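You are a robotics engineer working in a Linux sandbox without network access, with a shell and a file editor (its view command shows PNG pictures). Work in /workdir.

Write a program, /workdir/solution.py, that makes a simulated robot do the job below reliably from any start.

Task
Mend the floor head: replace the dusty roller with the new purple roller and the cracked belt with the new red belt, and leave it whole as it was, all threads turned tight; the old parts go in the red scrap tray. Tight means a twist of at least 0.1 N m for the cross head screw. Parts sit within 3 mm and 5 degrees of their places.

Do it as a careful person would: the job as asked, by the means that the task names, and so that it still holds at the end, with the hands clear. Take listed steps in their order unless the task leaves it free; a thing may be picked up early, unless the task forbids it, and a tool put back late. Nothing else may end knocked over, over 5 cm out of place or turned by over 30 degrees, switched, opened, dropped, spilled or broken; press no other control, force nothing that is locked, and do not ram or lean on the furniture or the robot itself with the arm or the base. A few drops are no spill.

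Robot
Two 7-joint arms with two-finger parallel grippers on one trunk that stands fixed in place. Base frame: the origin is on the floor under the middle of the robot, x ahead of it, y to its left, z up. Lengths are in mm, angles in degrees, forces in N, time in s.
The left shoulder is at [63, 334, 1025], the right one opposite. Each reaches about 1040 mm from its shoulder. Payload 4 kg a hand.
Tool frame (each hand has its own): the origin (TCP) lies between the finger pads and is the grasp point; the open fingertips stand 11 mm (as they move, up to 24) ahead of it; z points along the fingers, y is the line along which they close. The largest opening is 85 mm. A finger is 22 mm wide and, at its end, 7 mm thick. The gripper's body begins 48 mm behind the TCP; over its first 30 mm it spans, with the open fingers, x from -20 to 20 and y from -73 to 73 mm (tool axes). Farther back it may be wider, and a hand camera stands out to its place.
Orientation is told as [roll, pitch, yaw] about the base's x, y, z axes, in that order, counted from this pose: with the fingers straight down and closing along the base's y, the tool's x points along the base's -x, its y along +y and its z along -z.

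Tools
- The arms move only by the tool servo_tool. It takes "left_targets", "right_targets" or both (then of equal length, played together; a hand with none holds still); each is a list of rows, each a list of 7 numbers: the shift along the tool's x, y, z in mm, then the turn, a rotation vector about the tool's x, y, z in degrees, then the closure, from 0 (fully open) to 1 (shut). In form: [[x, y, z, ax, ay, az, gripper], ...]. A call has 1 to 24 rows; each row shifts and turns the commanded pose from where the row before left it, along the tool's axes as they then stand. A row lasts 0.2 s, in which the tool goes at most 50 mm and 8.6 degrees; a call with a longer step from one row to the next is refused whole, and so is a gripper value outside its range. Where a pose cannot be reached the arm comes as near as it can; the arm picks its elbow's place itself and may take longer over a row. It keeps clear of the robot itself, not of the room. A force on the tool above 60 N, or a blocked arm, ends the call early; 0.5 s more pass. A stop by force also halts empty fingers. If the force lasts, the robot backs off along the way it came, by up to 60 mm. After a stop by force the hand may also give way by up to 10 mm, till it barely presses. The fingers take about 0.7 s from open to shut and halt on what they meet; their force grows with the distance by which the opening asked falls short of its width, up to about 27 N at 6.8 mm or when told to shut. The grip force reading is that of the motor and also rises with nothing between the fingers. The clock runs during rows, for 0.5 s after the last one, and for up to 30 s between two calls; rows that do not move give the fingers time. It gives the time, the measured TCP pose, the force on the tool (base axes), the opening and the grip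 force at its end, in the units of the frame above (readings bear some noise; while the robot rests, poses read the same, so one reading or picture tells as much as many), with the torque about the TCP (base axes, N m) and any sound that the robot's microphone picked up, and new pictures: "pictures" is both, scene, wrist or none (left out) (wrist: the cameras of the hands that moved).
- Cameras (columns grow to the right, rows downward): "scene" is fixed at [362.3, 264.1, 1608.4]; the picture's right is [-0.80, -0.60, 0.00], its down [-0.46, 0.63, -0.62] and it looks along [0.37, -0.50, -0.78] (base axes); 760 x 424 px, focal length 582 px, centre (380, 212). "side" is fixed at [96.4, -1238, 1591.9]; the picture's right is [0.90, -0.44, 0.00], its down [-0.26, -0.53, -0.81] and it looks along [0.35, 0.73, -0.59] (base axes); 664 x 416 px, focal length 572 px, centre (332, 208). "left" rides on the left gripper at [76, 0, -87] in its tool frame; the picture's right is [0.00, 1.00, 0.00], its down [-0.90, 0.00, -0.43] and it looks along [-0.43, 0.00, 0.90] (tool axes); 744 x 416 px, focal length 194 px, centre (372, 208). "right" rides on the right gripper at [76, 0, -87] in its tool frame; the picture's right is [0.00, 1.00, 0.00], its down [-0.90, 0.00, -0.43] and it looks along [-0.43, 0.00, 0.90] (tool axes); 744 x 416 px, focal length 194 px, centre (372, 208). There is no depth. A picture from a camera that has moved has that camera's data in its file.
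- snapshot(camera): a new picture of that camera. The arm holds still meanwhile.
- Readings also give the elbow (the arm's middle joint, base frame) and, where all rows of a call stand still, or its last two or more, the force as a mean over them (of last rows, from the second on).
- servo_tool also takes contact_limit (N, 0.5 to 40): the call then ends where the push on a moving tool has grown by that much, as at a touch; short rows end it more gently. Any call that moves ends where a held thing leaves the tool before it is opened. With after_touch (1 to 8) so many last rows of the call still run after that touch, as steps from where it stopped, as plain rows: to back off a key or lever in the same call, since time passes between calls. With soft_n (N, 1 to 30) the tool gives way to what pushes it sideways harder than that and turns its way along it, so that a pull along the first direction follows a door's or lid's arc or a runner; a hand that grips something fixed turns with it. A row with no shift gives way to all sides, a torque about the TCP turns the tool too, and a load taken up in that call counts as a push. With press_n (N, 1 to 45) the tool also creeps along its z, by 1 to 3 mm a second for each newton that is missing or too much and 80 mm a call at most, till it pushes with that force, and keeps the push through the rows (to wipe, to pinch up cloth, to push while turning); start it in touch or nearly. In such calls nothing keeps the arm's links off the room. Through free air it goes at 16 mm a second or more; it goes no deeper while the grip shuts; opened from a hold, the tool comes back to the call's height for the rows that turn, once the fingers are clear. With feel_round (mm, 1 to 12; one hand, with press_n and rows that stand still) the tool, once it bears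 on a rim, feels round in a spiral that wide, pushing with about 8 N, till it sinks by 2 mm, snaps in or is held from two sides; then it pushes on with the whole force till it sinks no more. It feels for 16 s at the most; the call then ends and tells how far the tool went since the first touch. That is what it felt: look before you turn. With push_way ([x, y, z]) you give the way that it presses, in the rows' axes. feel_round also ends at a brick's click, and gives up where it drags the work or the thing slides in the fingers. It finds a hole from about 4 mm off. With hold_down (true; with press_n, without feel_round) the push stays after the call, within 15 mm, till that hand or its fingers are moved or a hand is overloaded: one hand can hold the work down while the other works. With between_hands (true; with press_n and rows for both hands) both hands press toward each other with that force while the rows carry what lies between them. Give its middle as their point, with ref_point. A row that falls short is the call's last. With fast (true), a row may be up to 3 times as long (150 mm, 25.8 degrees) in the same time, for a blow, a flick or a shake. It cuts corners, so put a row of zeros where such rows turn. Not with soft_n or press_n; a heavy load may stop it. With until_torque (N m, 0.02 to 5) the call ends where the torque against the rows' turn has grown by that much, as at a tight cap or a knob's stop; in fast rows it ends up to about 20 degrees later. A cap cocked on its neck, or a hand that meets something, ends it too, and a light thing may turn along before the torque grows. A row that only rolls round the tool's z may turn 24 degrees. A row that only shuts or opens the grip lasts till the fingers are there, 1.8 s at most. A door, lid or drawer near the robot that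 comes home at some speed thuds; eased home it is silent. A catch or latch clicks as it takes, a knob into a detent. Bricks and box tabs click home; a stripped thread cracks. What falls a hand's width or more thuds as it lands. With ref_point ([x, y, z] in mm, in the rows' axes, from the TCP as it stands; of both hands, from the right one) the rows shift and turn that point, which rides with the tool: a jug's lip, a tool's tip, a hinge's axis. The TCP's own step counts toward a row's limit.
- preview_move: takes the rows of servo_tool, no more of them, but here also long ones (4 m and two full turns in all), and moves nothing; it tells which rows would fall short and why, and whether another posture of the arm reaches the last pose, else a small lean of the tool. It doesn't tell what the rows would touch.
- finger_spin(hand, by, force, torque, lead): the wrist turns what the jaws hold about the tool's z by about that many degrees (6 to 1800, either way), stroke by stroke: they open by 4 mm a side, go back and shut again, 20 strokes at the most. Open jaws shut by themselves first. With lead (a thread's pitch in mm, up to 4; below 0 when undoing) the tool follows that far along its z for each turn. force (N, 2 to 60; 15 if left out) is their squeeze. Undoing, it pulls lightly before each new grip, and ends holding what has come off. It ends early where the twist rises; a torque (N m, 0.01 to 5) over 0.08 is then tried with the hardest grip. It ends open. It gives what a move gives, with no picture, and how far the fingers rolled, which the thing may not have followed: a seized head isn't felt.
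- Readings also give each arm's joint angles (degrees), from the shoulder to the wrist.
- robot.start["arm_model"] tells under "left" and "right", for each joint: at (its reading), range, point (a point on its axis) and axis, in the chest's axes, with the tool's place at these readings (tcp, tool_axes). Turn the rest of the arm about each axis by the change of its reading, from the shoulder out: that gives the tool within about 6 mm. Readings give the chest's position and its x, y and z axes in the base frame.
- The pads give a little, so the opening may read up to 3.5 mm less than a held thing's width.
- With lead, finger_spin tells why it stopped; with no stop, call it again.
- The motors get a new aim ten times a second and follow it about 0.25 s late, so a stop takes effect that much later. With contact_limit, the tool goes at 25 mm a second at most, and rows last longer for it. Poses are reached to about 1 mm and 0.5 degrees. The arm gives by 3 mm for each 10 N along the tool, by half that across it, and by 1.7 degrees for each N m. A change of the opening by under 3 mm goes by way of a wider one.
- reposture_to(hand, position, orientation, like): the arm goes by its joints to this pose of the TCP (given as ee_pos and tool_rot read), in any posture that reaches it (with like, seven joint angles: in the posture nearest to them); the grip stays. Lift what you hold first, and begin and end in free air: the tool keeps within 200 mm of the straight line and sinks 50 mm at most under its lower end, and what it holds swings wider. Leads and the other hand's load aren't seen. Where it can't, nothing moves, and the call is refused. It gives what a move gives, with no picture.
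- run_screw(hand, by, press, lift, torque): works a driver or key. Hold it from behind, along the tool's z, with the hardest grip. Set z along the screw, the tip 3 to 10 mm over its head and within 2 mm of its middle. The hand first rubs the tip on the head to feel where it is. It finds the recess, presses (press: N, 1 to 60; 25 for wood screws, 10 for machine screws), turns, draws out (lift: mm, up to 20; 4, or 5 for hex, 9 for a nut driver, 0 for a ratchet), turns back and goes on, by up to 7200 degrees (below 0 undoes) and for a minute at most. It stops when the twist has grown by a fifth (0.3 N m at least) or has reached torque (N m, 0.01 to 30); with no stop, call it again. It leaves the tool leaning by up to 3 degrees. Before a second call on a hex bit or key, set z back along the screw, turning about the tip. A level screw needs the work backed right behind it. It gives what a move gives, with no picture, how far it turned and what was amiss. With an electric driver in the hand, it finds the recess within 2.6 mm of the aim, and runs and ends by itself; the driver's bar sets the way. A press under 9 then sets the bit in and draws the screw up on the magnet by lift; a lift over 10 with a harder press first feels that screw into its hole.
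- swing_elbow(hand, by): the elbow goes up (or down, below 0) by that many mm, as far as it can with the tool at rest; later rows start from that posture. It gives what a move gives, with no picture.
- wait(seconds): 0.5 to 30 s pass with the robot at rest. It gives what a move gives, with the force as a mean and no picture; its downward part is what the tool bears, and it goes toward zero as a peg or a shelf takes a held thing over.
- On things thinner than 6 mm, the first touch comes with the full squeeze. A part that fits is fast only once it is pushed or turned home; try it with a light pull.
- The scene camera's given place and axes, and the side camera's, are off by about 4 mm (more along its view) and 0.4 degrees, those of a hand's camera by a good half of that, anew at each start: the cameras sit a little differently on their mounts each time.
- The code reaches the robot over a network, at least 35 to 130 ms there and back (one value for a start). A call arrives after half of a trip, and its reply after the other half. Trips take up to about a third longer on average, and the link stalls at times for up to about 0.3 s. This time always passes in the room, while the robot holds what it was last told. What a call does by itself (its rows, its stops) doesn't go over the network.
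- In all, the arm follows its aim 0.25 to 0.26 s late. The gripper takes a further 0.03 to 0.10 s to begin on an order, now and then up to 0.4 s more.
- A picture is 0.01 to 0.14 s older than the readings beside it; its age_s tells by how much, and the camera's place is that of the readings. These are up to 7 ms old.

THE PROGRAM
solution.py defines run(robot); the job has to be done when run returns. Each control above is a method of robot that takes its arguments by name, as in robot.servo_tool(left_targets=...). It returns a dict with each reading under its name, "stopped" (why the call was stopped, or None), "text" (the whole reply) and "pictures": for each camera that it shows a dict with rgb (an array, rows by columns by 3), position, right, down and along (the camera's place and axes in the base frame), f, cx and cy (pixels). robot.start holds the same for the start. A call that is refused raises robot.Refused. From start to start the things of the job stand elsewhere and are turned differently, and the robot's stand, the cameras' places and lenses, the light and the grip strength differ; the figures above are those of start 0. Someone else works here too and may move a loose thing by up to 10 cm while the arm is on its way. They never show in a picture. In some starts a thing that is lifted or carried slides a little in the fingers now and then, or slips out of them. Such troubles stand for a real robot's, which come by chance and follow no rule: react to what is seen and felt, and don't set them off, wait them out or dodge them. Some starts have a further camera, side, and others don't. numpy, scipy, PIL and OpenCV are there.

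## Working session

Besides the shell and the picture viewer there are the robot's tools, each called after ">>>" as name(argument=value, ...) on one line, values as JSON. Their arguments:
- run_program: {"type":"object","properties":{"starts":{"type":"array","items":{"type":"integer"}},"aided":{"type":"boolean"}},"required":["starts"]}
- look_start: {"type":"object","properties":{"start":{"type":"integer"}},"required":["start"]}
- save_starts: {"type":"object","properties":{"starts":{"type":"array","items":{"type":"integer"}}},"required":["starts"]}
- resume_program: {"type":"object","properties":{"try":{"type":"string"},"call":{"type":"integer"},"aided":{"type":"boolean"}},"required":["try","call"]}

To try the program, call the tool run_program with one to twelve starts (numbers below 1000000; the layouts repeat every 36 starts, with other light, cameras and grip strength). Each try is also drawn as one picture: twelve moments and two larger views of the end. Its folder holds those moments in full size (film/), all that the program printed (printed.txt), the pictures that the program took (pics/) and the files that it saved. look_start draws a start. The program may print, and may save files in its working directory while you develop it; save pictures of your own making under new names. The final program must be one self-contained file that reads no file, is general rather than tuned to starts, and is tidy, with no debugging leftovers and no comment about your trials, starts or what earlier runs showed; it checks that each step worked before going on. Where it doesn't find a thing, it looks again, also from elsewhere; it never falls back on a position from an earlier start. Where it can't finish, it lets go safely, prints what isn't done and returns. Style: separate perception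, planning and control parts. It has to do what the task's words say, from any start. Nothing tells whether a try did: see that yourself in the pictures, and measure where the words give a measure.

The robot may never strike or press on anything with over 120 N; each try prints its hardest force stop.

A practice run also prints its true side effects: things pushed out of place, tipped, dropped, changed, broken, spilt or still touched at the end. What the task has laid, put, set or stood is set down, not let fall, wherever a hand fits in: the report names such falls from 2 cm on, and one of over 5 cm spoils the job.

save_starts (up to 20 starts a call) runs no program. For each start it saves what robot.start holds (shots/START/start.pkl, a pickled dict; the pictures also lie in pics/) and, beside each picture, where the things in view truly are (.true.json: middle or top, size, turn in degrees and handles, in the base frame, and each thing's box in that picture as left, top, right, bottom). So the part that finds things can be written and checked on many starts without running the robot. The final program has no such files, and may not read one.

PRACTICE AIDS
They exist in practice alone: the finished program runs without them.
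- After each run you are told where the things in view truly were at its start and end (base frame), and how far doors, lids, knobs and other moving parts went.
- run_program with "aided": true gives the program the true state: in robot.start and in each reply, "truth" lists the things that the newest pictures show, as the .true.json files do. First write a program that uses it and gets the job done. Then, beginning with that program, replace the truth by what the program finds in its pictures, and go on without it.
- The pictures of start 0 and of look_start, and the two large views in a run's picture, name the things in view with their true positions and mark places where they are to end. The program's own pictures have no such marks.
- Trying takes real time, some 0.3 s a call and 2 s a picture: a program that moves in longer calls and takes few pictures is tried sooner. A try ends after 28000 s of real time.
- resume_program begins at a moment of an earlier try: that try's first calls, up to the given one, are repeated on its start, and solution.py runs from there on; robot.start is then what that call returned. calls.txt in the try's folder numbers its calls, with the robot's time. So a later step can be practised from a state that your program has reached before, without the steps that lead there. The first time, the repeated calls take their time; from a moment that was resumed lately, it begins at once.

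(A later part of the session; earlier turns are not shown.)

>>> run_program(starts=[216,252,288,236])

```text
start 216: the program ran to its end; ended at 491 s after 275 calls; force stops 0; side effects: fh roll is still touched; picture: runs/093_start216/film.png
truly, at the start (base frame, mm): purple roller middle [513.0, -279.0, 738.0], turned 88.0 degrees; red belt middle [584.0, -435.0, 741.0], turned -90.0 degrees; yellow belt cover middle [685.0, -146.0, 767.0], turned -90.0 degrees; grey sole plate middle [685.0, -263.0, 786.0], turned -90.0 degrees; dusty roller middle [647.0, -253.0, 760.0], turned -90.0 degrees; scrap top [658.0, -570.0, 724.0], turned -90.0 degrees; yellow bristle strip middle [610.0, -725.0, 785.0], turned -90.0 degrees; green bristle strip middle [660.0, -725.0, 785.0], turned -90.0 degrees; red scrap tray middle [658.0, -570.0, 732.0], turned -90.0 degrees; green bristle strip middle [710.0, -725.0, 785.0], turned -90.0 degrees; electric cross screwdriver middle [829.0, -460.0, 879.0], turned -90.0 degrees; yellow bristle strip middle [760.0, -725.0, 785.0], turned -90.0 degrees
truly, at the end (base frame, mm): purple roller middle [681.0, 61.0, 849.0], turned -134.0 degrees; red belt middle [584.0, -435.0, 741.0], turned -90.0 degrees; yellow belt cover middle [645.0, -41.0, 747.0], turned -90.0 degrees; grey sole plate middle [751.0, -282.0, 792.0], turned -90.0 degrees; cross head screw middle [758.0, -207.0, 787.0], turned 66.0 degrees; cross head screw middle [758.0, -373.0, 787.0], turned 163.0 degrees; cross head screw middle [806.0, -224.0, 788.0], turned -59.0 degrees; cross head screw middle [806.0, -359.0, 788.0], turned 124.0 degrees; dusty roller middle [660.0, -584.0, 742.0], turned 0.0 degrees; cracked belt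 middle [658.0, -542.0, 737.0], turned -90.0 degrees; scrap top [659.0, -571.0, 724.0], turned -90.0 degrees; address label middle [713.0, 250.0, 795.0], turned -90.0 degrees; label feeder middle [761.0, 250.0, 757.0], turned -90.0 degrees; leaflet middle [901.0, -90.0, 868.0], turned -87.0 degrees; blue mailer right front ear middle [477.0, 461.0, 721.0], turned to -0.0 degrees (shut 90.0, open 0.0); blue mailer right wall top middle [560.0, 415.0, 721.0], turned to 0.0 degrees (shut 90.0, open 0.0)
truly, parts that move: blue mailer right front ear turns from 90 (shut) to 0 (open) degrees: -0 at the start, -0 to -0 on the way, -0 at the end; blue mailer right wall top turns from 90 (shut) to 0 (open) degrees: 0 at the start, 0 to 0 on the way, 0 at the end; blue mailer right inner wall turns from 90 (shut) to 0 (open) degrees: 0 at the start, 0 to 0 on the way, 0 at the end; blue mailer right outer wall turns from 90 (shut) to 0 (open) degrees: -0 at the start, -0 to -0 on the way, -0 at the end; blue mailer front wall turns from 90 (shut) to 0 (open) degrees: 0 at the start, 0 to 0 on the way, 0 at the end; way bar (green end pushed in: it drives in; red: o slides from -5 (shut) to 5 (open) mm: -5 at the start, -5 to -5 on the way, -5 at the end; electric cross screwdriver shaft turns from 0 (shut) to 360 (open) degrees: 0 at the start, 0 to 12305.8 on the way, 12305.8 at the end
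FAILED ['7:e is no room for the new rolle', '7:e is no room for the new rolle']

start 252: the program ran to its end; ended at 454 s after 278 calls; force stops 0; side effects: fh roll is still touched; picture: runs/093_start252/film.png
truly, at the start (base frame, mm): purple roller middle [513.0, -279.0, 738.0], turned 88.0 degrees; red belt middle [584.0, -435.0, 741.0], turned -90.0 degrees; yellow belt cover middle [685.0, -146.0, 767.0], turned -90.0 degrees; grey sole plate middle [685.0, -263.0, 786.0], turned -90.0 degrees; dusty roller middle [647.0, -253.0, 760.0], turned -90.0 degrees; scrap top [658.0, -570.0, 724.0], turned -90.0 degrees; address label middle [713.0, 250.0, 795.0], turned -90.0 degrees; red scrap tray middle [658.0, -570.0, 732.0], turned -90.0 degrees; electric cross screwdriver middle [829.0, -460.0, 879.0], turned -90.0 degrees; yellow bristle strip middle [610.0, -725.0, 785.0], turned -90.0 degrees; label feeder middle [761.0, 250.0, 757.0], turned -90.0 degrees; green bristle strip middle [660.0, -725.0, 785.0], turned -90.0 degrees; way bar (green end pushed in: it drives in; red: o middle [834.0, -460.0, 828.0], slid to -5.0 (shut -5.0, open 5.0)
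truly, at the end (base frame, mm): purple roller middle [683.0, 56.0, 846.0], turned -135.0 degrees; red belt middle [584.0, -435.0, 741.0], turned -90.0 degrees; yellow belt cover middle [645.0, -44.0, 747.0], turned -90.0 degrees; grey sole plate middle [751.0, -281.0, 792.0], turned -90.0 degrees; cross head screw middle [759.0, -207.0, 787.0], turned -47.0 degrees; cross head screw middle [759.0, -373.0, 787.0], turned -26.0 degrees; cross head screw middle [807.0, -224.0, 788.0], turned 174.0 degrees; cross head screw middle [807.0, -359.0, 788.0], turned -158.0 degrees; dusty roller middle [659.0, -594.0, 742.0], turned 180.0 degrees; cracked belt middle [658.0, -547.0, 737.0], turned -90.0 degrees; scrap top [658.0, -569.0, 724.0], turned -90.0 degrees; address label middle [713.0, 250.0, 795.0], turned -90.0 degrees; label feeder middle [761.0, 250.0, 757.0], turned -90.0 degrees; leaflet middle [901.0, -90.0, 868.0], turned -87.0 degrees; blue mailer right front ear middle [476.0, 461.0, 721.0], turned to -0.0 degrees (shut 90.0, open 0.0); blue mailer right wall top middle [560.0, 415.0, 721.0], turned to 0.0 degrees (shut 90.0, open 0.0)
truly, parts that move: way bar (green end pushed in: it drives in; red: o slides from -5 (shut) to 5 (open) mm: -5 at the start, -5 to -5 on the way, -5 at the end; blue mailer right front ear turns from 90 (shut) to 0 (open) degrees: -0 at the start, -0 to -0 on the way, -0 at the end; blue mailer right wall top turns from 90 (shut) to 0 (open) degrees: 0 at the start, 0 to 0 on the way, 0 at the end; blue mailer right inner wall turns from 90 (shut) to 0 (open) degrees: 0 at the start, 0 to 0 on the way, 0 at the end; blue mailer right outer wall turns from 90 (shut) to 0 (open) degrees: -0 at the start, -0 to -0 on the way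, -0 at the end; blue mailer front wall turns from 90 (shut) to 0 (open) degrees: 0 at the start, 0 to 0 on the way, 0 at the end; blue mailer right back ear turns from 90 (shut) to 0 (open) degrees: 0 at the start, 0 to 0 on the way, 0 at the end; electric cross screwdriver shaft turns from 0 (shut) to 360 (open) degrees: 0 at the start, 0 to 10841.6 on the way, 10841.6 at the end
FAILED ['7:e is no room for the new rolle', '7:e is no room for the new rolle']

start 288: the program ran to its end; ended at 457 s after 284 calls; force stops 0; side effects: fh roll is still touched; picture: runs/093_start288/film.png
truly, at the start (base frame, mm): purple roller middle [513.0, -279.0, 738.0], turned 88.0 degrees; red belt middle [584.0, -435.0, 741.0], turned -90.0 degrees; yellow belt cover middle [685.0, -146.0, 767.0], turned -90.0 degrees; grey sole plate middle [685.0, -263.0, 786.0], turned -90.0 degrees; cross head screw middle [693.0, -188.0, 781.0], turned -90.0 degrees; cross head screw middle [741.0, -205.0, 781.0], turned -90.0 degrees; dusty roller middle [647.0, -253.0, 760.0], turned -90.0 degrees; scrap top [658.0, -570.0, 724.0], turned -90.0 degrees; electric cross screwdriver middle [829.0, -460.0, 879.0], turned -90.0 degrees; red scrap tray middle [658.0, -570.0, 732.0], turned -90.0 degrees; way bar (green end pushed in: it drives in; red: o middle [834.0, -460.0, 828.0], slid to -5.0 (shut -5.0, open 5.0); yellow bristle strip middle [610.0, -725.0, 785.0], turned -90.0 degrees; electric cross screwdriver shaft middle [828.0, -460.0, 775.0], turned to 0.0 degrees (shut 0.0, open 360.0); green bristle strip middle [660.0, -725.0, 785.0], turned -90.0 degrees; green bristle strip middle [710.0, -725.0, 785.0], turned -90.0 degrees
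truly, at the end (base frame, mm): purple roller middle [680.0, 57.0, 849.0], turned -135.0 degrees; red belt middle [584.0, -435.0, 741.0], turned -90.0 degrees; yellow belt cover middle [646.0, -44.0, 747.0], turned -90.0 degrees; grey sole plate middle [749.0, -282.0, 792.0], turned -90.0 degrees; cross head screw middle [757.0, -207.0, 787.0], turned -34.0 degrees; cross head screw middle [758.0, -373.0, 787.0], turned -103.0 degrees; cross head screw middle [805.0, -224.0, 788.0], turned 63.0 degrees; cross head screw middle [806.0, -359.0, 788.0], turned -46.0 degrees; dusty roller middle [657.0, -591.0, 742.0], turned -180.0 degrees; cracked belt middle [659.0, -543.0, 737.0], turned -90.0 degrees; scrap top [658.0, -570.0, 724.0], turned -90.0 degrees; address label middle [713.0, 250.0, 795.0], turned -90.0 degrees; label feeder middle [761.0, 250.0, 757.0], turned -90.0 degrees; leaflet middle [901.0, -90.0, 868.0], turned -87.0 degrees; blue mailer right front ear middle [477.0, 461.0, 721.0], turned to -0.0 degrees (shut 90.0, open 0.0); blue mailer right wall top middle [560.0, 415.0, 721.0], turned to 0.0 degrees (shut 90.0, open 0.0)
truly, parts that move: way bar (green end pushed in: it drives in; red: o slides from -5 (shut) to 5 (open) mm: -5 at the start, -5 to -5 on the way, -5 at the end; electric cross screwdriver shaft turns from 0 (shut) to 360 (open) degrees: 0 at the start, 0 to 11484 on the way, 11484 at the end; blue mailer right front ear turns from 90 (shut) to 0 (open) degrees: -0 at the start, -0 to -0 on the way, -0 at the end; blue mailer right wall top turns from 90 (shut) to 0 (open) degrees: 0 at the start, 0 to 0 on the way, 0 at the end; blue mailer right inner wall turns from 90 (shut) to 0 (open) degrees: 0 at the start, 0 to 0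 on the way, 0 at the end; blue mailer right outer wall turns from 90 (shut) to 0 (open) degrees: -0 at the start, -0 to -0 on the way, -0 at the end; blue mailer front wall turns from 90 (shut) to 0 (open) degrees: 0 at the start, 0 to 0 on the way, 0 at the end
FAILED ['7:e is no room for the new rolle', '7:e is no room for the new rolle']

start 236: the program ran to its end; ended at 478 s after 248 calls; force stops 0; side effects: none; picture: runs/093_start236/film.png
truly, at the start (base frame, mm): purple roller middle [604.0, -30.0, 738.0], turned -28.0 degrees; red belt middle [539.0, -486.0, 724.0], turned 148.0 degrees; yellow belt cover middle [685.0, -146.0, 767.0], turned -90.0 degrees; grey sole plate middle [685.0, -263.0, 786.0], turned -90.0 degrees; cross head screw middle [693.0, -188.0, 781.0], turned -90.0 degrees; cross head screw middle [693.0, -354.0, 781.0], turned -90.0 degrees; cross head screw middle [741.0, -205.0, 781.0], turned -90.0 degrees; cross head screw middle [741.0, -340.0, 781.0], turned -90.0 degrees; dusty roller middle [647.0, -253.0, 760.0], turned -90.0 degrees; scrap top [658.0, -570.0, 724.0], turned -90.0 degrees; red scrap tray middle [658.0, -570.0, 732.0], turned -90.0 degrees; yellow bristle strip middle [610.0, -725.0, 785.0], turned -90.0 degrees; electric cross screwdriver middle [829.0, -460.0, 879.0], turned -90.0 degrees; green bristle strip middle [660.0, -725.0, 785.0], turned -90.0 degrees
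truly, at the end (base frame, mm): purple roller middle [647.0, -253.0, 760.0], turned -90.0 degrees; red belt middle [539.0, -486.0, 724.0], turned 148.0 degrees; yellow belt cover middle [603.0, 70.0, 747.0], turned -120.0 degrees; grey sole plate middle [752.0, -280.0, 792.0], turned -90.0 degrees; cross head screw middle [759.0, -206.0, 787.0], turned -27.0 degrees; cross head screw middle [760.0, -372.0, 787.0], turned -100.0 degrees; cross head screw middle [808.0, -223.0, 788.0], turned -51.0 degrees; cross head screw middle [808.0, -358.0, 788.0], turned -37.0 degrees; dusty roller middle [659.0, -586.0, 743.0], turned -179.0 degrees; cracked belt middle [660.0, -542.0, 737.0], turned -89.0 degrees; scrap top [658.0, -569.0, 724.0], turned -90.0 degrees; leaflet middle [907.0, -135.0, 868.0], turned -90.0 degrees; way bar (green end pushed in: it drives in; red: o middle [834.0, -460.0, 828.0], slid to -5.0 (shut -5.0, open 5.0); electric cross screwdriver middle [830.0, -460.0, 879.0], turned -89.0 degrees; electric cross screwdriver shaft middle [828.0, -460.0, 775.0], turned to 11762.7 degrees (shut 0.0, open 360.0); blue mailer right wall top middle [560.0, 415.0, 721.0], turned to 0.0 degrees (shut 90.0, open 0.0)
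truly, parts that move: blue mailer right front ear turns from 90 (shut) to 0 (open) degrees: -0 at the start, -0 to -0 on the way, -0 at the end; blue mailer right wall top turns from 90 (shut) to 0 (open) degrees: 0 at the start, 0 to 0 on the way, 0 at the end; blue mailer right inner wall turns from 90 (shut) to 0 (open) degrees: 0 at the start, 0 to 0 on the way, 0 at the end; blue mailer right outer wall turns from 90 (shut) to 0 (open) degrees: -0 at the start, -0 to -0 on the way, -0 at the end; blue mailer front wall turns from 90 (shut) to 0 (open) degrees: 0 at the start, 0 to 0 on the way, 0 at the end; way bar (green end pushed in: it drives in; red: o slides from -5 (shut) to 5 (open) mm: -5 at the start, -5 to -5 on the way, -5 at the end; electric cross screwdriver shaft turns from 0 (shut) to 360 (open) degrees: 0 at the start, 0 to 11762.7 on the way, 11762.7 at the end
ok 0
```

```bash
cd /workdir; grep -n "^GAUGE new roller\|^SPOT new roller\|preview\|STEP 7" runs/093_start216/log.txt | cut -c1-400 | head -40; wc -l src/*
```

```text
23:SPOT new roller [ 512.9 -278.3  738.8] [ -0.8   0.  178. ] | T 
230:STEP 7 fit the new roller call 209 t 421.0 real 438
236:SPOT new roller [ 513.  -278.1  738. ] [ -0.   0. 178.] | T 
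247:GAUGE new roller [ 513.1 -277.1  784.5] [  4.2  -0.3 178.1] d [ 0.3 -0.9  1. ] [-0.1 -2.5  0. ] 0.64 187 | T 
254:231 preview right hand would fall short: row 2, 4, 5 (row 2: joint 7 at its end (1 is at the shoulder); short by 5.0 mm and 3.0 degrees; another posture of the arm reaches the last pose) 5
255:232 preview right hand would fall short: row 4 (row 4: joint 7 at its end (1 is at the shoulder); short by 0.0 mm and 7.0 degrees; another posture of the arm reaches the last pose) 5
256:233 preview right hand would fall short: row 2, 3, 4, 5 (row 2: joint 7 at its end (1 is at the shoulder); short by 9.0 mm and 5.0 degrees; another posture of the arm reaches the last pose) 5
257:234 preview right hand would fall short: row 4 (row 4: joint 7 at its end (1 is at the shoulder); short by 0.0 mm and 9.0 degrees; another posture of the arm reaches the last pose) 5
258:235 preview right hand would fall short: row 2, 3, 4, 5 (row 2: joint 7 at its end (1 is at the shoulder); short by 15.0 mm and 7.0 degrees; another posture of the arm reaches the last pose) 5
259:236 preview right hand would fall short: row 4 (row 4: joint 7 at its end (1 is at the shoulder); short by 2.0 mm and 3.0 degrees; another posture of the arm reaches the last pose) 5
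260:237 preview right hand would fall short: row 2, 3, 4, 5 (row 2: joint 7 at its end (1 is at the shoulder); short by 9.0 mm and 4.0 degrees; another posture of the arm reaches the last pose) 5
261:238 preview right hand would fall short: row 2, 3, 4, 5 (row 2: joint 7 at its end (1 is at the shoulder); short by 19.0 mm and 8.0 degrees; another posture of the arm reaches the last pose) 5
266:GAUGE new roller [646.7  42.9 857. ] [  1.3 -19.1 -45. ] d [0.2 3.6 0.7] [ 0.6  4.5 -0.2] 0.56 156 | T 
272:246 preview right hand would fall short: row 2, 3, 4, 5 (row 2: joint 7 at its end (1 is at the shoulder); short by 15.0 mm and 5.0 degrees; another posture of the arm reaches the last pose) 5
273:247 preview right hand would fall short: row 4 (row 4: joint 7 at its end (1 is at the shoulder); short by 0.0 mm and 9.0 degrees; another posture of the arm reaches the last pose) 5
274:248 preview right hand would fall short: row 2, 3, 4, 5 (row 2: joint 7 at its end (1 is at the shoulder); short by 29.0 mm and 8.0 degrees; another posture of the arm reaches the last pose) 5
275:249 preview right hand would fall short: row 2, 3, 4, 5 (row 2: joint 7 at its end (1 is at the shoulder); short by 25.0 mm and 8.0 degrees; another posture of the arm reaches the last pose) 5
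276:250 preview right hand would fall short: row 2, 3, 4, 5 (row 2: joint 7 at its end (1 is at the shoulder); short by 16.0 mm and 4.0 degrees; another posture of the arm reaches the last pose) 5
277:251 preview right hand would fall short: row 2, 3, 4, 5 (row 2: joint 7 at its end (1 is at the shoulder); short by 35.0 mm and 9.0 degrees; another posture of the arm reaches the last pose) 5
278:252 preview right hand would fall short: row 2, 3, 4, 5 (row 2: joint 7 at its end (1 is at the shoulder); short by 26.0 mm and 6.0 degrees; another posture of the arm reaches the last pose) 5
279:253 preview right hand would fall short: row 2, 3, 4, 5 (row 2: joint 7 at its end (1 is at the shoulder); short by 46.0 mm and 10.0 degrees; another posture of the arm reaches the last pose) 5
280:254 preview right hand would fall short: row 4 (row 4: joint 7 at its end (1 is at the shoulder); short by 0.0 mm and 6.0 degrees; another posture of the arm reaches the last pose) 5
281:255 preview right hand would fall short: row 2, 4 (row 2: joint 7 at its end (1 is at the shoulder); short by 6.0 mm and 1.0 degrees; another posture of the arm reaches the last pose) 5
282:256 preview right hand would fall short: row 2, 3, 4, 5 (row 2: joint 7 at its end (1 is at the shoulder); short by 37.0 mm and 8.0 degrees; another posture of the arm reaches the last pose) 5
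283:257 preview right hand would fall short: row 2, 3, 4, 5 (row 2: joint 7 at its end (1 is at the shoulder); short by 54.0 mm and 11.0 degrees; another posture of the arm reaches the last pose) 5
292:264 preview right hand would fall short: row 2, 3, 4, 5 (row 2: joint 7 at its end (1 is at the shoulder); short by 10.0 mm and 7.0 degrees; another posture of the arm reaches the last pose) 5
293:265 preview right hand would fall short: row 4 (row 4: joint 7 at its end (1 is at the shoulder); short by 0.0 mm and 8.0 degrees; another posture of the arm reaches the last pose) 5
294:266 preview right hand would fall short: row 2, 3, 4, 5 (row 2: joint 7 at its end (1 is at the shoulder); short by 17.0 mm and 12.0 degrees; another posture of the arm reaches the last pose) 5
295:267 preview right hand would fall short: row 2, 3, 4, 5 (row 2: joint 7 at its end (1 is at the shoulder); short by 17.0 mm and 12.0 degrees; another posture of the arm reaches the last pose) 5
296:268 preview right hand would fall short: row 2, 3, 4, 5 (row 2: joint 7 at its end (1 is at the shoulder); short by 7.0 mm and 5.0 degrees; another posture of the arm reaches the last pose) 5
297:269 preview right hand would fall short: row 2, 3, 4, 5 (row 2: joint 7 at its end (1 is at the shoulder); short by 25.0 mm and 15.0 degrees; another posture of the arm reaches the last pose) 5
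298:270 preview right hand would fall short: row 2, 3, 4, 5 (row 2: joint 7 at its end (1 is at the shoulder); short by 19.0 mm and 10.0 degrees; another posture of the arm reaches the last pose) 5
299:271 preview right hand would fall short: row 2, 3, 4, 5 (row 2: joint 7 at its end (1 is at the shoulder); short by 32.0 mm and 16.0 degrees; another posture of the arm reaches the last pose) 5
300:272 preview right hand would fall short: row 4 (row 4: joint 7 at its end (1 is at the shoulder); short by 0.0 mm and 6.0 degrees; another posture of the arm reaches the last pose) 5
301:273 preview right hand would fall short: row 3, 4, 5 (row 3: joint 7 at its end (1 is at the shoulder); short by 43.0 mm and 1.0 degrees; another posture of the arm reaches the last pose) 5
302:274 preview right hand would fall short: row 2, 3, 4, 5 (row 2: joint 7 at its end (1 is at the shoulder); short by 30.0 mm and 14.0 degrees; another posture of the arm reaches the last pose) 5
303:275 preview right hand would fall short: row 2, 3, 4, 5 (row 2: joint 7 at its end (1 is at the shoulder); short by 44.0 mm and 18.0 degrees; another posture of the arm reaches the last pose) 5
   91 src/a_head.py
  151 src/b_shapes.py
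  365 src/c_perception.py
  337 src/d_planning.py
  177 src/e_control.py
  846 src/f_job.py
   83 src/x_dev.py
 2050 total
```

```bash
cd /workdir; cat src/f_job*
```

```text
# ======================================================================================
# Handling: looking, picking up and setting down
# ======================================================================================

REST = {"left": shift(430, 400, 1050) @ turn(z=90) @ DOWN, "right": shift(500, -480, 1050) @ turn(z=20) @ DOWN}
REST_JOINTS = {"left": [8, 12, 4, 92, -1, 76, 87], "right": [10, 25, 45, 80, -18, 82, -125]}
SURVEYS = [[shift(x, y, 1010) @ turn(y=-6) @ turn(z=yaw) @ DOWN for x, y, yaw in stops] for stops in (
    ((640, -500, 5), (640, -280, 10), (620, -70, 20)),
    ((560, -30, 30), (700, -200, 20), (700, -420, 10), (560, -620, 5)))]
# Yaw, lean about x, lean about y and distance of the views that tie each camera to its hand.
CALIBRATION = {
    "right": ((10, 0, 0, 165), (90, 0, -28, 185), (180, -25, 0, 180), (180, 30, 0, 180), (270, 0, 0, 175)),
    "left": ((0, -20, -30, 200), (90, -35, 0, 180), (180, 0, -25, 190), (240, -25, -25, 205))}
MEETING = shift(-50, 180, 110)
STAGES = {"left": shift(-70, 235, 140), "right": shift(0, 136, 140)}
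WAY_TO_TRAY = ((-70, -270), (10, -150), (-80, -50), (10, 60), (-70, 150))
HOVER = 40.0
PLATE_LIFT = 11.0
ATTEMPTS = 7
TIGHT = 0.16
SCREW_SEARCH = ((0, 0), (0, 0), (1.3, 0), (-1.3, 0), (0, 1.2), (0, -1.2))
STAND_SEARCH = ((0, 0), (0, 0), (0, 1.5), (1.5, 0), (-1.5, 0), (0, -1.5), (3.5, 0), (-3.5, 0), (0, 3), (0, -3))
ROLLER_WIGGLES = ((1.0, 0), (1.5, 2), (1.5, -4), (2.0, 4), (2.5, -6), (2.5, 6))


class Handler:
    """The two hands at the bench."""

    def __init__(self, robot):
        self.link = Link(robot)
        self.left, self.right = Hand(self.link, "left"), Hand(self.link, "right")
        self.bench = None
        self.earlier_views = []

    def look(self, hand, at=None):
        """Take a picture with a hand's camera; at is a held thing that is meant to show in it."""
        blockers = []
        for each in (self.left, self.right):
            boxes = hand_boxes(each.width)[:10 if each is hand else None]
            if each.load and each.load.kind is not at:
                boxes += moved(each.load.kind.solids, each.load.grip)
            blockers += [Box(solid.pose, solid.half + 1.5) for solid in moved(boxes, each.pose)]
        return View(self.link.ask("snapshot", camera=hand.side)["pictures"][hand.side], hand, blockers)

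    def travel(self, hand, goal):
        gently = {"pace": 25, "swing": 6} if hand.load else {}
        hand.move(*self.bench.route(hand.side, hand.aim, goal, hand.body()), **gently)

    def can_travel(self, hand, goal, *further):
        """Whether a hand gets to a goal and on through further poses, with some turn of the wrist to spare."""
        route = [*self.bench.route(hand.side, hand.aim, goal, hand.body()), *further]
        return hand.reaches(*route, route[-1] @ turn(z=10), route[-1] @ turn(z=-10))

    def withdraw(self, hand):
        """Take a hand to its rest, and its arm back into the usual posture if the wrist has flipped over."""
        with suppress(FellShort):
            self.travel(hand, REST[hand.side])
        if np.abs(hand.reading("joint angles") - REST_JOINTS[hand.side]).max() > 70:
            hand.reposture(REST[hand.side], REST_JOINTS[hand.side])

    def survey(self, stops):
        views = []
        for stop in stops:
            self.right.move(raised("right", self.right.aim, stop[2, 3]), stop,
                            opening=None if self.right.load else FULL_OPENING)
            views.append(self.look(self.right))
        return views

    def look_down_on(self, points):
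        hand, views = self.right, []
        for point in points:
            self.travel(hand, self.bench.vantage(point, hand.body() + hand_boxes(FULL_OPENING)))
            hand.spread(FULL_OPENING)
            views.append(self.look(hand))
        return views

    def look_at(self, pose, all_round=False):
        """Look at a place from two sides, or from four."""
        asides = [(0, y, 0) for y in sorted((-55, 55), key=lambda y: abs(pose[1, 3] + y - self.right.aim[1, 3]))]
        if all_round:
            asides = [(0, 80, 0), (-80, 0, 0), (0, -80, 0), (110, 0, 0)]
        return self.look_down_on(place(pose) + asides)

    def look_for_changes(self):
        """Take the pictures of the way to the tray once more."""
        hand, views = self.right, []
        for earlier in self.earlier_views:
            self.travel(hand, earlier.tool)
            hand.spread(FULL_OPENING)
            views.append(self.look(hand))
            views[-1].compare(earlier, self.bench.table + HEAD_HEIGHT / 2)
        return views

    def spot(self, kind, views):
        """Note where the views show a thing; tell whether they do."""
        bench = self.bench
        found = locate(views, kind, bench.table, bench.screens(kind), bench.pose(kind), kind.name in bench.fallen)
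        if found is not None:
            self.bench.note(kind, found)
        return found is not None

    def find(self, kind):
        """Look for a thing where it was last seen, then over the whole bench, then from elsewhere."""
        def look_closely():
            views = self.look_at(self.bench.pose(kind), all_round=kind is BELT or kind.name in self.bench.fallen)
            if kind is BELT:
                self.bench.map_table(views, place(self.bench.pose(kind)), 90)
            return self.spot(kind, views)

        last = self.bench.pose(kind)
        if kind.colour == "changed":
            seen = self.spot(kind, self.look_for_changes())
        else:
            seen = last is not None and look_closely() or any(self.spot(kind, self.survey(stops)) for stops in SURVEYS)
            if seen and (last is None or apart(last, self.bench.pose(kind))[0] > 80):
                look_closely()
        if not seen:
            raise Setback(f"the {kind.name} is not to be seen")
        return self.bench.pose(kind)

    def has_moved(self, kind):
        """Whether the right hand, now that it has come near, sees a thing no longer where it was."""
        bench = self.bench
        return not still_there(self.look(self.right), kind, bench.pose(kind), bench.table, bench.solids(kind))

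    def take(self, kind, grasps):
        """Shut the right hand on a thing that was just found."""
        hand, pose = self.right, self.bench.pose(kind)
        for grasp in self.bench.ranked(kind, pose, grasps(pose))[:60]:
            target = pose @ grasp.tool
            start, *way_in = (eased("right", target @ shift(z=-back)) for back in (75, 45, 28, 0))
            if hand.reaches(start, target):
                break
        else:
            raise Setback(f"the {kind.name} is out of reach")
        hand.spread(grasp.opening)
        self.travel(hand, start)
        if kind.name not in self.bench.fallen and self.has_moved(kind):
            raise Setback(f"the {kind.name} is no longer where it was")
        if hand.home_in(*way_in, pace=5, touch=3):
            short = apart(hand.pose, target)[0]
            hand.move(hand.aim @ shift(z=-1), settle=0)
            if short > (12 if kind is PLATE else 9):
                self.bench.failed_grasps.append(target)
                raise Setback(f"something is in the way of the {kind.name}")
        self.bench.failed_grasps.append(target)
        hand.grip(kind, pose, grasp.width)
        self.bench.failed_grasps.pop()
        x, _, z = place(inv(target) @ hand.pose)
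        hand.load_pose = hand.pose @ inv(grasp.tool @ canted(-grasp.cant) @ shift(x, 0, z))
        self.bench.forget(kind)

    def lift(self, hand, height):
        start = hand.aim
        if hand.shove(z=height, pace=4, touch=12):
            name = hand.load.kind.name
            hand.move(start, pace=3, touch=15)
            self.let_go(hand)
            raise Stuck(f"the {name} is stuck")

    def gauge(self, holder, watcher=None):
        """Measure how a hand's load sits in its fingers."""
        kind = holder.load.kind
        found = in_fingers(self.look(watcher or holder, kind), holder)
        if found.share < 0.3:
            raise Setback(f"the {kind.name} does not sit right in the fingers")
        holder.load_pose = found.pose

    def let_go(self, hand, gap=14, back=45):
        """Open the fingers and draw them back from their load."""
        self.bench.note(hand.load.kind, hand.load_pose)
        hand.release(hand.width + gap)
        hand.move(eased(hand.side, hand.aim @ shift(z=-back)), pace=12)

    def set_down_here(self, hand):
        hand.shove(z=self.bench.table - hand.pose[2, 3], pace=2.5, touch=2)
        self.let_go(hand)

    def set_down(self, pose, gap, insist):
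        """Lower the right hand's load till it stands and let go; tell whether there was a clear place under it."""
        hand, target, kind = self.right, self.right.holding_at(pose), self.right.load.kind
        self.travel(hand, shift(z=HOVER) @ target)
        touched = hand.move(shift(z=-10 - 30 * insist) @ target, pace=3, touch=2)
        as_planned = abs(hand.pose[2, 3] - target[2, 3]) < 15
        if not (touched and (as_planned or insist)):
            hand.shove(z=30)
            return False
        self.let_go(hand, gap)
        if not as_planned:
            self.bench.fallen.add(kind.name)
        return True

    def within_reach(self, poses):
        """Those of the first few poses to which the right hand can bring its load."""
        hand = self.right
        return (pose for pose in itertools.islice(poses, 40) if self.can_travel(hand, hand.holding_at(pose)))

    def set_down_at_one_of(self, poses, gap=14):
        """If the load touches down out of turn at a second place too, it only sits askew in the fingers."""
        refused = []
        elsewhere = (pose for pose in poses if all(np.hypot(*apart(pose, other)) > 50 for other in refused))
        for pose in self.within_reach(elsewhere):
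            if self.set_down(pose, gap, insist=bool(refused)):
                return
            refused.append(pose)
        raise Setback(f"there is no room for the {self.right.load.kind.name}")

    def park(self):
        """Leave the right hand's load on the table, after a look at what lies there. The plate stays on the head."""
        kind, grip, _ = self.right.load
        if kind is PLATE:
            self.set_down_here(self.right)
            return
        for other in self.bench.beside_head():
            self.spot(other, self.look_at(self.bench.pose(other)))
        self.set_down_at_one_of(self.bench.parking(kind, grip))

    def pick_up(self, kind, grasps, height):
        """Find a thing and lift it with the right hand, unless that holds it already."""
        if not self.right.load:
            self.find(kind)
            self.take(kind, grasps)
            self.lift(self.right, height)

    def recover(self):
        """After a setback: note what was lost and free empty hands."""
        self.link.act("wait", seconds=1)
        for hand in (self.left, self.right):
            if hand.lost_load:
                self.bench.note_fall(hand.load.kind, hand.load_pose)
                hand.load = None
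            if not hand.load and apart(hand.aim, REST[hand.side])[0] > 20:
                hand.release(hand.width + 8 * (hand.closure == 1))
                with suppress(Setback):
                    hand.move(eased(hand.side, hand.aim @ shift(z=-50)), pace=5, touch=15)
        if not self.left.load and self.bench:
            self.withdraw(self.left)


# ======================================================================================
# The job
# ======================================================================================

class Job(Handler):
    """The steps of the repair. Each one can be begun anew after a setback."""

    def __init__(self, robot):
        super().__init__(robot)
        self.driver_home = None
        self.driving_in = False
        self.tight = [True] * len(SCREW_HEADS)
        self.old_roller_places = itertools.cycle((ROLLER_SEAT, ROLLER_PERCH))

    def calibrate(self, hand, head, views=()):
        """Look at the head from several sides and fit it together with the camera's mount."""
        views, focus = list(views), apply(head, (-5, 68, 4))
        for yaw, lean_x, lean_y, reach in CALIBRATION[hand.side]:
            tool = (shift(*focus) @ turn(lean_x, lean_y) @ turn(z=yaw) @ DOWN
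                    @ shift(*-CAMERA_ON_HAND) @ shift(z=-reach))
            if not overreach(hand.side, tool):
                self.travel(hand, tool)
                views.append(self.look(hand))
        found = fit(views, HEAD, head, (20, 20, 20, 0, 0, 5), calibrate=True)
        if found.share < 0.6:
            raise Setback("the pictures of the floor head do not agree")
        return found.pose

    def size_up(self):
        """Find the head and the things about it, and tie both cameras to it."""
        for hand in (self.left, self.right):
            hand.reposture(REST[hand.side], REST_JOINTS[hand.side])
        views = []
        for stops in SURVEYS:
            views += self.survey(stops)
            found = search(views, HEAD, range(610, 860, 25))
            if convincing(found):
                break
        else:
            raise Setback("the floor head is not to be seen")
        self.bench = Bench(found.pose)
        self.spot(DRIVER, views)
        self.bench = Bench(self.calibrate(self.right, found.pose, views))
        self.bench.map_table(views, place(self.bench.head), np.inf)
        self.bench.note(PLATE, self.bench.head @ PLATE_SEAT)
        self.bench.note(COVER, self.bench.head @ COVER_SEAT)
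        for kind in (DRIVER, TRAY, ROLLER, BELT):
            self.spot(kind, views)
        if self.bench.pose(DRIVER) is None:
            self.find(DRIVER)
        self.bench.fixtures += moved([DRIVER_STAND], self.bench.pose(DRIVER))
        self.withdraw(self.right)
        fix = shift(*(place(self.bench.head) - place(self.calibrate(self.left, self.bench.head))))
        self.left.base_fix, self.left.aim = fix @ self.left.base_fix, fix @ self.left.aim
        self.withdraw(self.left)

    def make_room(self):
        """Lay the new belt aside if it lies where the sole plate is to rest."""
        if not self.right.load:
            self.find(BELT)
            if not self.bench.plate_would_bar_belt():
                return
            self.take(BELT, belt_grasps)
            self.lift(self.right, 45)
        self.park()

    # ---- screws

    def take_driver(self):
        if not self.right.load:
            self.find(DRIVER)
            self.take(DRIVER, driver_grasps)
            if self.driver_home is None:
                self.driver_home = self.right.load_pose
            self.lift(self.right, 90)

    def driver_at(self, point):
        """The tool pose that holds the driver upright with its tip at a point of the head's frame."""
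        return self.right.holding_at(self.bench.head @ shift(*(point - DRIVER_TIP)))

    def gauge_driver(self):
        """Measure how the driver sits in the fingers, again if it has swung; its bit shows best over the cover."""
< truncated lines 322-530 >
..., 0)]), key=lambda point: point[1])
        pulley, lifted = (head @ shift(*point) @ turn(x=-35) @ turn(z=90) @ DOWN @ shift(z=-16)
                          for point in (end, (-38, end[1] - 4, 34)))
        middle = head @ shift(-38.5, 13, 7) @ turn(x=14)
        hold = middle @ turn(z=90) @ DOWN @ shift(z=-18)
        right.spread(45)
        self.travel(right, shift(y=-40) @ hold @ shift(z=-80))
        left.spread(42)
        self.travel(left, pulley @ shift(z=-60))
        left.home_in(pulley @ shift(z=-30), pulley, pace=4, touch=5)
        left.grip(kind, pose, 31)
        try:
            if left.move(shift(z=12) @ left.aim, lifted, pace=3, touch=25):
                raise Setback(f"the {kind.name} is jammed")
            right.move(hold @ shift(z=-60))
            right.home_in(hold @ shift(z=-30), hold, pace=4, touch=5)
            right.grip(kind, middle @ shift(y=end[1] - 131), ROLLER_WIDTH)
            self.bench.forget(kind)
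        except Setback:
            right.move(hold @ shift(z=-60), opening=45)
            left.move(pulley, pace=3, touch=10)
            raise
        finally:
            left.release(45)
        left.move(left.aim @ shift(z=-70), pace=15)
        self.withdraw(left)

    def scrap_roller(self):
        """A roller that has fallen back into the head hardly shows as a change; the fingers feel for its pulley."""
        if not self.right.load:
            if OLD_ROLLER.name not in self.bench.fallen:
                self.eye_way_to_tray()
            if not (OLD_ROLLER.name in self.bench.fallen and self.spot(OLD_ROLLER, self.look_for_changes())):
                self.bench.note(OLD_ROLLER, self.bench.head @ next(self.old_roller_places))
            if self.bench.in_tray(OLD_ROLLER):
                return
            self.take_roller(OLD_ROLLER)
            self.lift(self.right, 50)
        self.scrap(-18)

    # ---- putting together

    def off_seat(self, kind, seat):
        """How a part is seen to sit, as its pose in the frame of its place."""
        target = self.bench.head @ seat
        others = [solid for other, pose in self.bench.things.values()
                  if other.name not in (kind.name, ROLLER.name, BELT.name) for solid in moved(other.solids, pose)]
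        found = fit(self.look_at(target), kind, target, (5, 5, 0, 0, 0, 3), others)
        note("seated", kind.name, place(inv(target) @ found.pose), rotvec(inv(target) @ found.pose), found[1:], _tru(kind))
        if not convincing(found):
            raise Setback(f"the {kind.name} is not to be seen in its place")
        return inv(target) @ found.pose

    def press_home(self, kind, seat, spots):
        """Press on spots of a part with shut fingers and check that they lie as low as they should."""
        hand, target = self.right, self.bench.head @ seat
        hand.spread(0)
        for force in (5, 15):
            heights = []
            for spot in spots:
                top = target @ shift(*spot) @ turn(z=90) @ DOWN @ shift(z=-FINGERTIP)
                hand.move(shift(z=40) @ top)
                hand.move(shift(z=-8) @ top, pace=4, touch=force)
                heights.append(hand.pose[2, 3] - top[2, 3])
                hand.move(shift(z=40) @ top, settle=0)
            note("press heights", kind.name, np.array(heights))
            if max(np.abs(heights)) < 2.5:
                return
        raise Setback(f"the {kind.name} is not down in its place")

    def roller_sits_right(self):
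        """Measure how the new roller sits in the fingers; tell whether that suits its slots."""
        hand = self.right
        self.gauge(hand)
        level, roll = unrolled(DOWN @ hand.load.grip)
        hand.load_pose = hand.pose @ DOWN @ level @ turn(y=np.clip(roll, -20, 20))
        return fit_for_slots(hand.load.grip)

    def fetch_roller(self, above):
        """Bring the new roller over its place with its square ends level; each new grip lessens its roll."""
        hand = self.right
        for _ in range(4):
            if not hand.load:
                self.find(ROLLER)
                self.take_roller(ROLLER)
                self.lift(hand, 45)
            if self.roller_sits_right():
                self.travel(hand, hand.holding_at(above))
                if self.roller_sits_right():
                    return
            self.park()
        raise Setback("the new roller does not sit right in the fingers")

    def fit_roller(self):
        """Wiggle the roller's ends into their slots till the fingers meet the housing; it slides down from there."""
        hand, seat = self.right, self.bench.head @ ROLLER_SEAT

        def sunk():
            return hand.load_pose[2, 3] < seat[2, 3] + 24.5

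        self.fetch_roller(shift(z=60) @ seat)
        hand.move(hand.holding_at(shift(z=50) @ seat), pace=8, swing=3)
        hand.home_in(*(hand.holding_at(seat @ shift(0, 0.3, height)) for height in (42, 34, 16)), pace=2, touch=1.5)
        for radius, roll in ROLLER_WIGGLES:
            if not sunk():
                height = hand.load_pose[2, 3] - seat[2, 3]
                ring = [seat @ shift(radius * np.cos(angle), radius * np.sin(angle), height) @ turn(y=roll)
                        for angle in np.radians(range(0, 400, 40))]
                hand.push((0, 0, -1), 2.5, hand.path(tuple(map(hand.holding_at, ring)), 5, 5), soft_n=3)
                note("roller wiggle", place(inv(seat) @ hand.load_pose))
        hand.press(4, 8, soft_n=1)
        note("roller", place(inv(seat) @ hand.load_pose))
        if not sunk():
            hand.shove(z=25, pace=5)
            raise Setback("the new roller's ends missed their slots")
        self.let_go(hand, gap=3.3)
        self.bench.fallen.add(ROLLER.name)
        self.press_home(ROLLER, ROLLER_SEAT, [(0, y, ROLLER_WIDTH / 2) for y in (-62, 62)])
        self.bench.note(ROLLER, seat)

    def gauge_belt(self, holder):
        """A pinched belt shows its loop to its own hand's camera, one held by its faces only to the other hand's."""
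        watcher, side = (self.left, 1) if holder is self.right else (self.right, -1)
        self.withdraw(watcher)
        self.travel(holder, self.bench.head @ STAGES[holder.side] @ turn(z=180) @ DOWN)
        if holder.pinching:
            self.gauge(holder)
            return
        watcher.spread(40)
        self.travel(watcher, shift(*place(holder.load_pose)) @ attitude(self.bench.head) @ shift(50, 83 * side, -25)
                    @ turn(x=-55 * side) @ DOWN)
        self.gauge(holder, watcher)
        self.withdraw(watcher)

    def pass_belt(self, giver, taker, tools):
        """The taker shuts on the belt's faces in one of some tool poses, told in the belt's frame."""
        belt, giving_hand = giver.load_pose, moved(hand_boxes(giver.width + 12), giver.pose)
        for tool in self.bench.meetings([belt @ tool for tool in tools], giving_hand):
            if self.can_travel(taker, tool @ shift(z=-90), tool):
                break
        else:
            raise Setback("the hands cannot meet to pass the new belt")
        taker.spread(28)
        self.travel(taker, tool @ shift(z=-90))
        taker.move(tool @ shift(z=-45))
        if taker.home_in(tool, pace=5, touch=3):
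            raise Setback("the fingers ran into the new belt")
        taker.grip(BELT, belt, BELT_WIDTH)
        giver.release(giver.width + 12)
        giver.move(giver.aim @ shift(z=-30), giver.aim @ shift(z=-130), pace=20)

    def hand_belt_over(self):
        """The left hand takes the belt by the end that sticks out of the right hand."""
        grip = self.right.load.grip
        holds = belt_end_holds(1 if apply(inv(grip), (0, 0, 20))[0] < -5 else -1)
        yaw = 270 - heading(DOWN @ grip @ holds[0], axis=2)
        self.travel(self.right, self.bench.head @ MEETING @ turn(x=45) @ turn(z=yaw) @ DOWN)
        self.pass_belt(self.right, self.left, holds)

    def take_belt_back(self):
        """The right hand takes the belt by its middle, as it must to push it onto the pulleys."""
        left = self.left
        self.gauge_belt(left)
        yaw = 90 if left.load.grip[2, 0] < 0 else -90
        offer = left.holding_at(self.bench.head @ MEETING @ shift(y=30) @ turn(x=55) @ turn(z=yaw))
        offers = (offer @ turn(z=roll) for roll in (0, -20, 20, -40, 40))
        self.travel(left, next((tool for tool in offers if self.can_travel(left, tool)), offer))
        self.pass_belt(left, self.right, [shift(8, 0, -9.5) @ turn(z=180) @ DOWN @ shift(z=-FINGERTIP)])

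    def fetch_belt(self, above):
        """Get the new belt into the right hand in a measured grip that suits the pulleys."""
        hand = self.right
        if not self.left.load:
            self.pick_up(BELT, belt_grasps, 45)
        for _ in range(3):
            if self.left.load:
                self.take_belt_back()
            self.gauge_belt(hand)
            if hand.load.grip[2, 2] > 0 and not hand.pinching:
                hand.load_pose = hand.load_pose @ turn(x=180)
            if fit_for_pulleys(hand.load.grip) and hand.reaches(hand.holding_at(above)):
                return
            self.hand_belt_over()
        raise Setback("the new belt does not sit right in the fingers")

    def nudge_belt_home(self):
        """Till the belt is seen in its place, push on both its ends with shut fingertips."""
        hand, seat = self.right, self.bench.head @ BELT_SEAT
        fingers = turn(y=-18) @ turn(x=-35) @ turn(z=180) @ DOWN @ shift(0, -7, -FINGERTIP)
        depths = [1, 2, 3]
        while not in_place(self.off_seat(BELT, BELT_SEAT)):
            if not depths:
                raise Setback("the new belt is not in its place")
            gaps = 14, 7, -depths.pop(0)
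            hand.spread(0)
            for x in (-51, 51, -51):
                beside, *way_in = (seat @ shift(x, BELT_WIDTH / 2 + gap) @ fingers for gap in gaps)
                self.travel(hand, shift(z=45) @ beside)
                hand.home_in(beside, *way_in, pace=3, touch=3)
                hand.move(beside, shift(z=45) @ beside, pace=8)

    def fit_belt(self):
        """Lower the belt beside its pulleys and push it sideways onto them."""
        hand, seat = self.right, self.bench.head @ BELT_SEAT
        above, outward = seat @ shift(0, 17, 45), seat[:3, 1]
        self.fetch_belt(above)
        self.travel(hand, hand.holding_at(above))
        hand.move(hand.holding_at(seat @ shift(y=17)), pace=4, touch=4)
        hand.home_in(*(hand.holding_at(seat @ shift(0, y, 1)) for y in (15, 12.5, 5)), pace=1.5, touch=2)
        hand.push(-outward, 4, [hand.aim] * 4, feel_round=4)
        note("belt", place(inv(seat) @ hand.load_pose), rotvec(inv(seat) @ hand.load_pose))
        out = (inv(seat) @ hand.load_pose)[1, 3]
        if out > 2.5:
            hand.shove(*outward * (17 - out), pace=3)
            hand.shove(z=45, pace=5)
            raise Setback("the new belt does not go onto its pulleys")
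        self.bench.note(BELT, hand.load_pose)
        hand.release(13.5)
        hand.shove(*outward * 2)
        hand.shove(z=50, pace=4)
        self.nudge_belt_home()

    def settle(self, seat, way_down, spots):
        """Let the held part find its place under a light, yielding push, and check that it has."""
        hand, target, kind = self.right, self.bench.head @ seat, self.right.load.kind
        self.gauge(hand)
        tools = [hand.holding_at(target @ shift(0, y, z)) for y, z in way_down]
        hand.move(tools[0], swing=3)
        hand.home_in(*tools[1:], pace=3, touch=3)
        hand.press(8, 10, soft_n=1)
        note("put", place(inv(target) @ hand.load_pose))
        if hand.load_pose[2, 3] > target[2, 3] + 6:
            hand.shove(z=tools[0][2, 3] - hand.pose[2, 3], pace=4)
            raise Setback(f"the {kind.name} did not go down into its place")
        self.let_go(hand)
        self.press_home(kind, seat, spots)
        if not in_place(self.off_seat(kind, seat)):
            raise Setback(f"the {kind.name} is not in its place")
        self.bench.note(kind, target)

    def put_on_cover(self):
        self.fetch_cover(30)
        self.travel(self.right, self.right.holding_at(self.bench.head @ COVER_SEAT @ shift(0, 3.5, 60)))
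        way_down = (3.5, 55), (3.5, 48), (3.5, 18), (0, 15), (0, 12), (0, -2)
        self.settle(COVER_SEAT, way_down, ((-50, 0, 2.5), (50, 0, 2.5)))

    def put_on_plate(self):
        self.carry_plate(PLATE_SEAT)
        self.settle(PLATE_SEAT, ((0, PLATE_LIFT), (0, 9), (0, 7), (0, -2)), ((0, -50, 5), (0, 50, 5)))

    def steps(self):
        return [
            ("find the floor head", self.size_up),
            ("make room behind it", self.make_room),
            ("undo the screws", lambda: self.turn_screws(inward=False)),
            ("take off the sole plate", self.take_off_plate),
            ("take off the belt cover", self.take_off_cover),
            ("scrap the cracked belt", self.scrap_belt),
            ("scrap the dusty roller", self.scrap_roller),
            ("fit the new roller", self.fit_roller),
            ("fit the new belt", self.fit_belt),
            ("put the belt cover back", self.put_on_cover),
            ("put the sole plate back", self.put_on_plate),
            ("tighten the screws", lambda: self.turn_screws(inward=True)),
            ("put the screwdriver back", self.return_driver),
            ("take the hands clear", lambda: self.withdraw(self.right))]

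    # ---- setbacks

    def lay_aside(self):
        """Put down what the right hand holds, so that it can be gripped afresh."""
        self.return_driver()
        if self.right.holds(PLATE, COVER, ROLLER, BELT):
            self.park()

    def attempt(self, step, attempts=ATTEMPTS):
        """Try a step till it works; if it never does, return the last setback."""
        trouble = None
        for count in range(attempts):
            try:
                if count:
                    self.recover()
                if count % 3 == 2:
                    self.lay_aside()
                step()
                return None
            except Setback as setback:
                trouble = setback
        return trouble

    def leave_off(self):
        """Empty both hands and take them clear."""
        if self.left.holds(BELT) and not self.right.load:
            self.take_belt_back()
        self.return_driver()
        if self.right.load:
            self.park()
        for hand in (self.left, self.right):
            if hand.load:
                self.set_down_here(hand)
            self.withdraw(hand)


def run(robot):
    job = Job(robot)
    steps_left = job.steps()
    while steps_left:
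        trouble = job.attempt(steps_left[0][1])
        if trouble:
            if job.bench:
                job.attempt(job.leave_off, attempts=2)
            print(f"Stopped because {trouble}. Not done: {'; '.join(name for name, _ in steps_left)}.")
            return
        steps_left.pop(0)
    print("The floor head is mended.")
```

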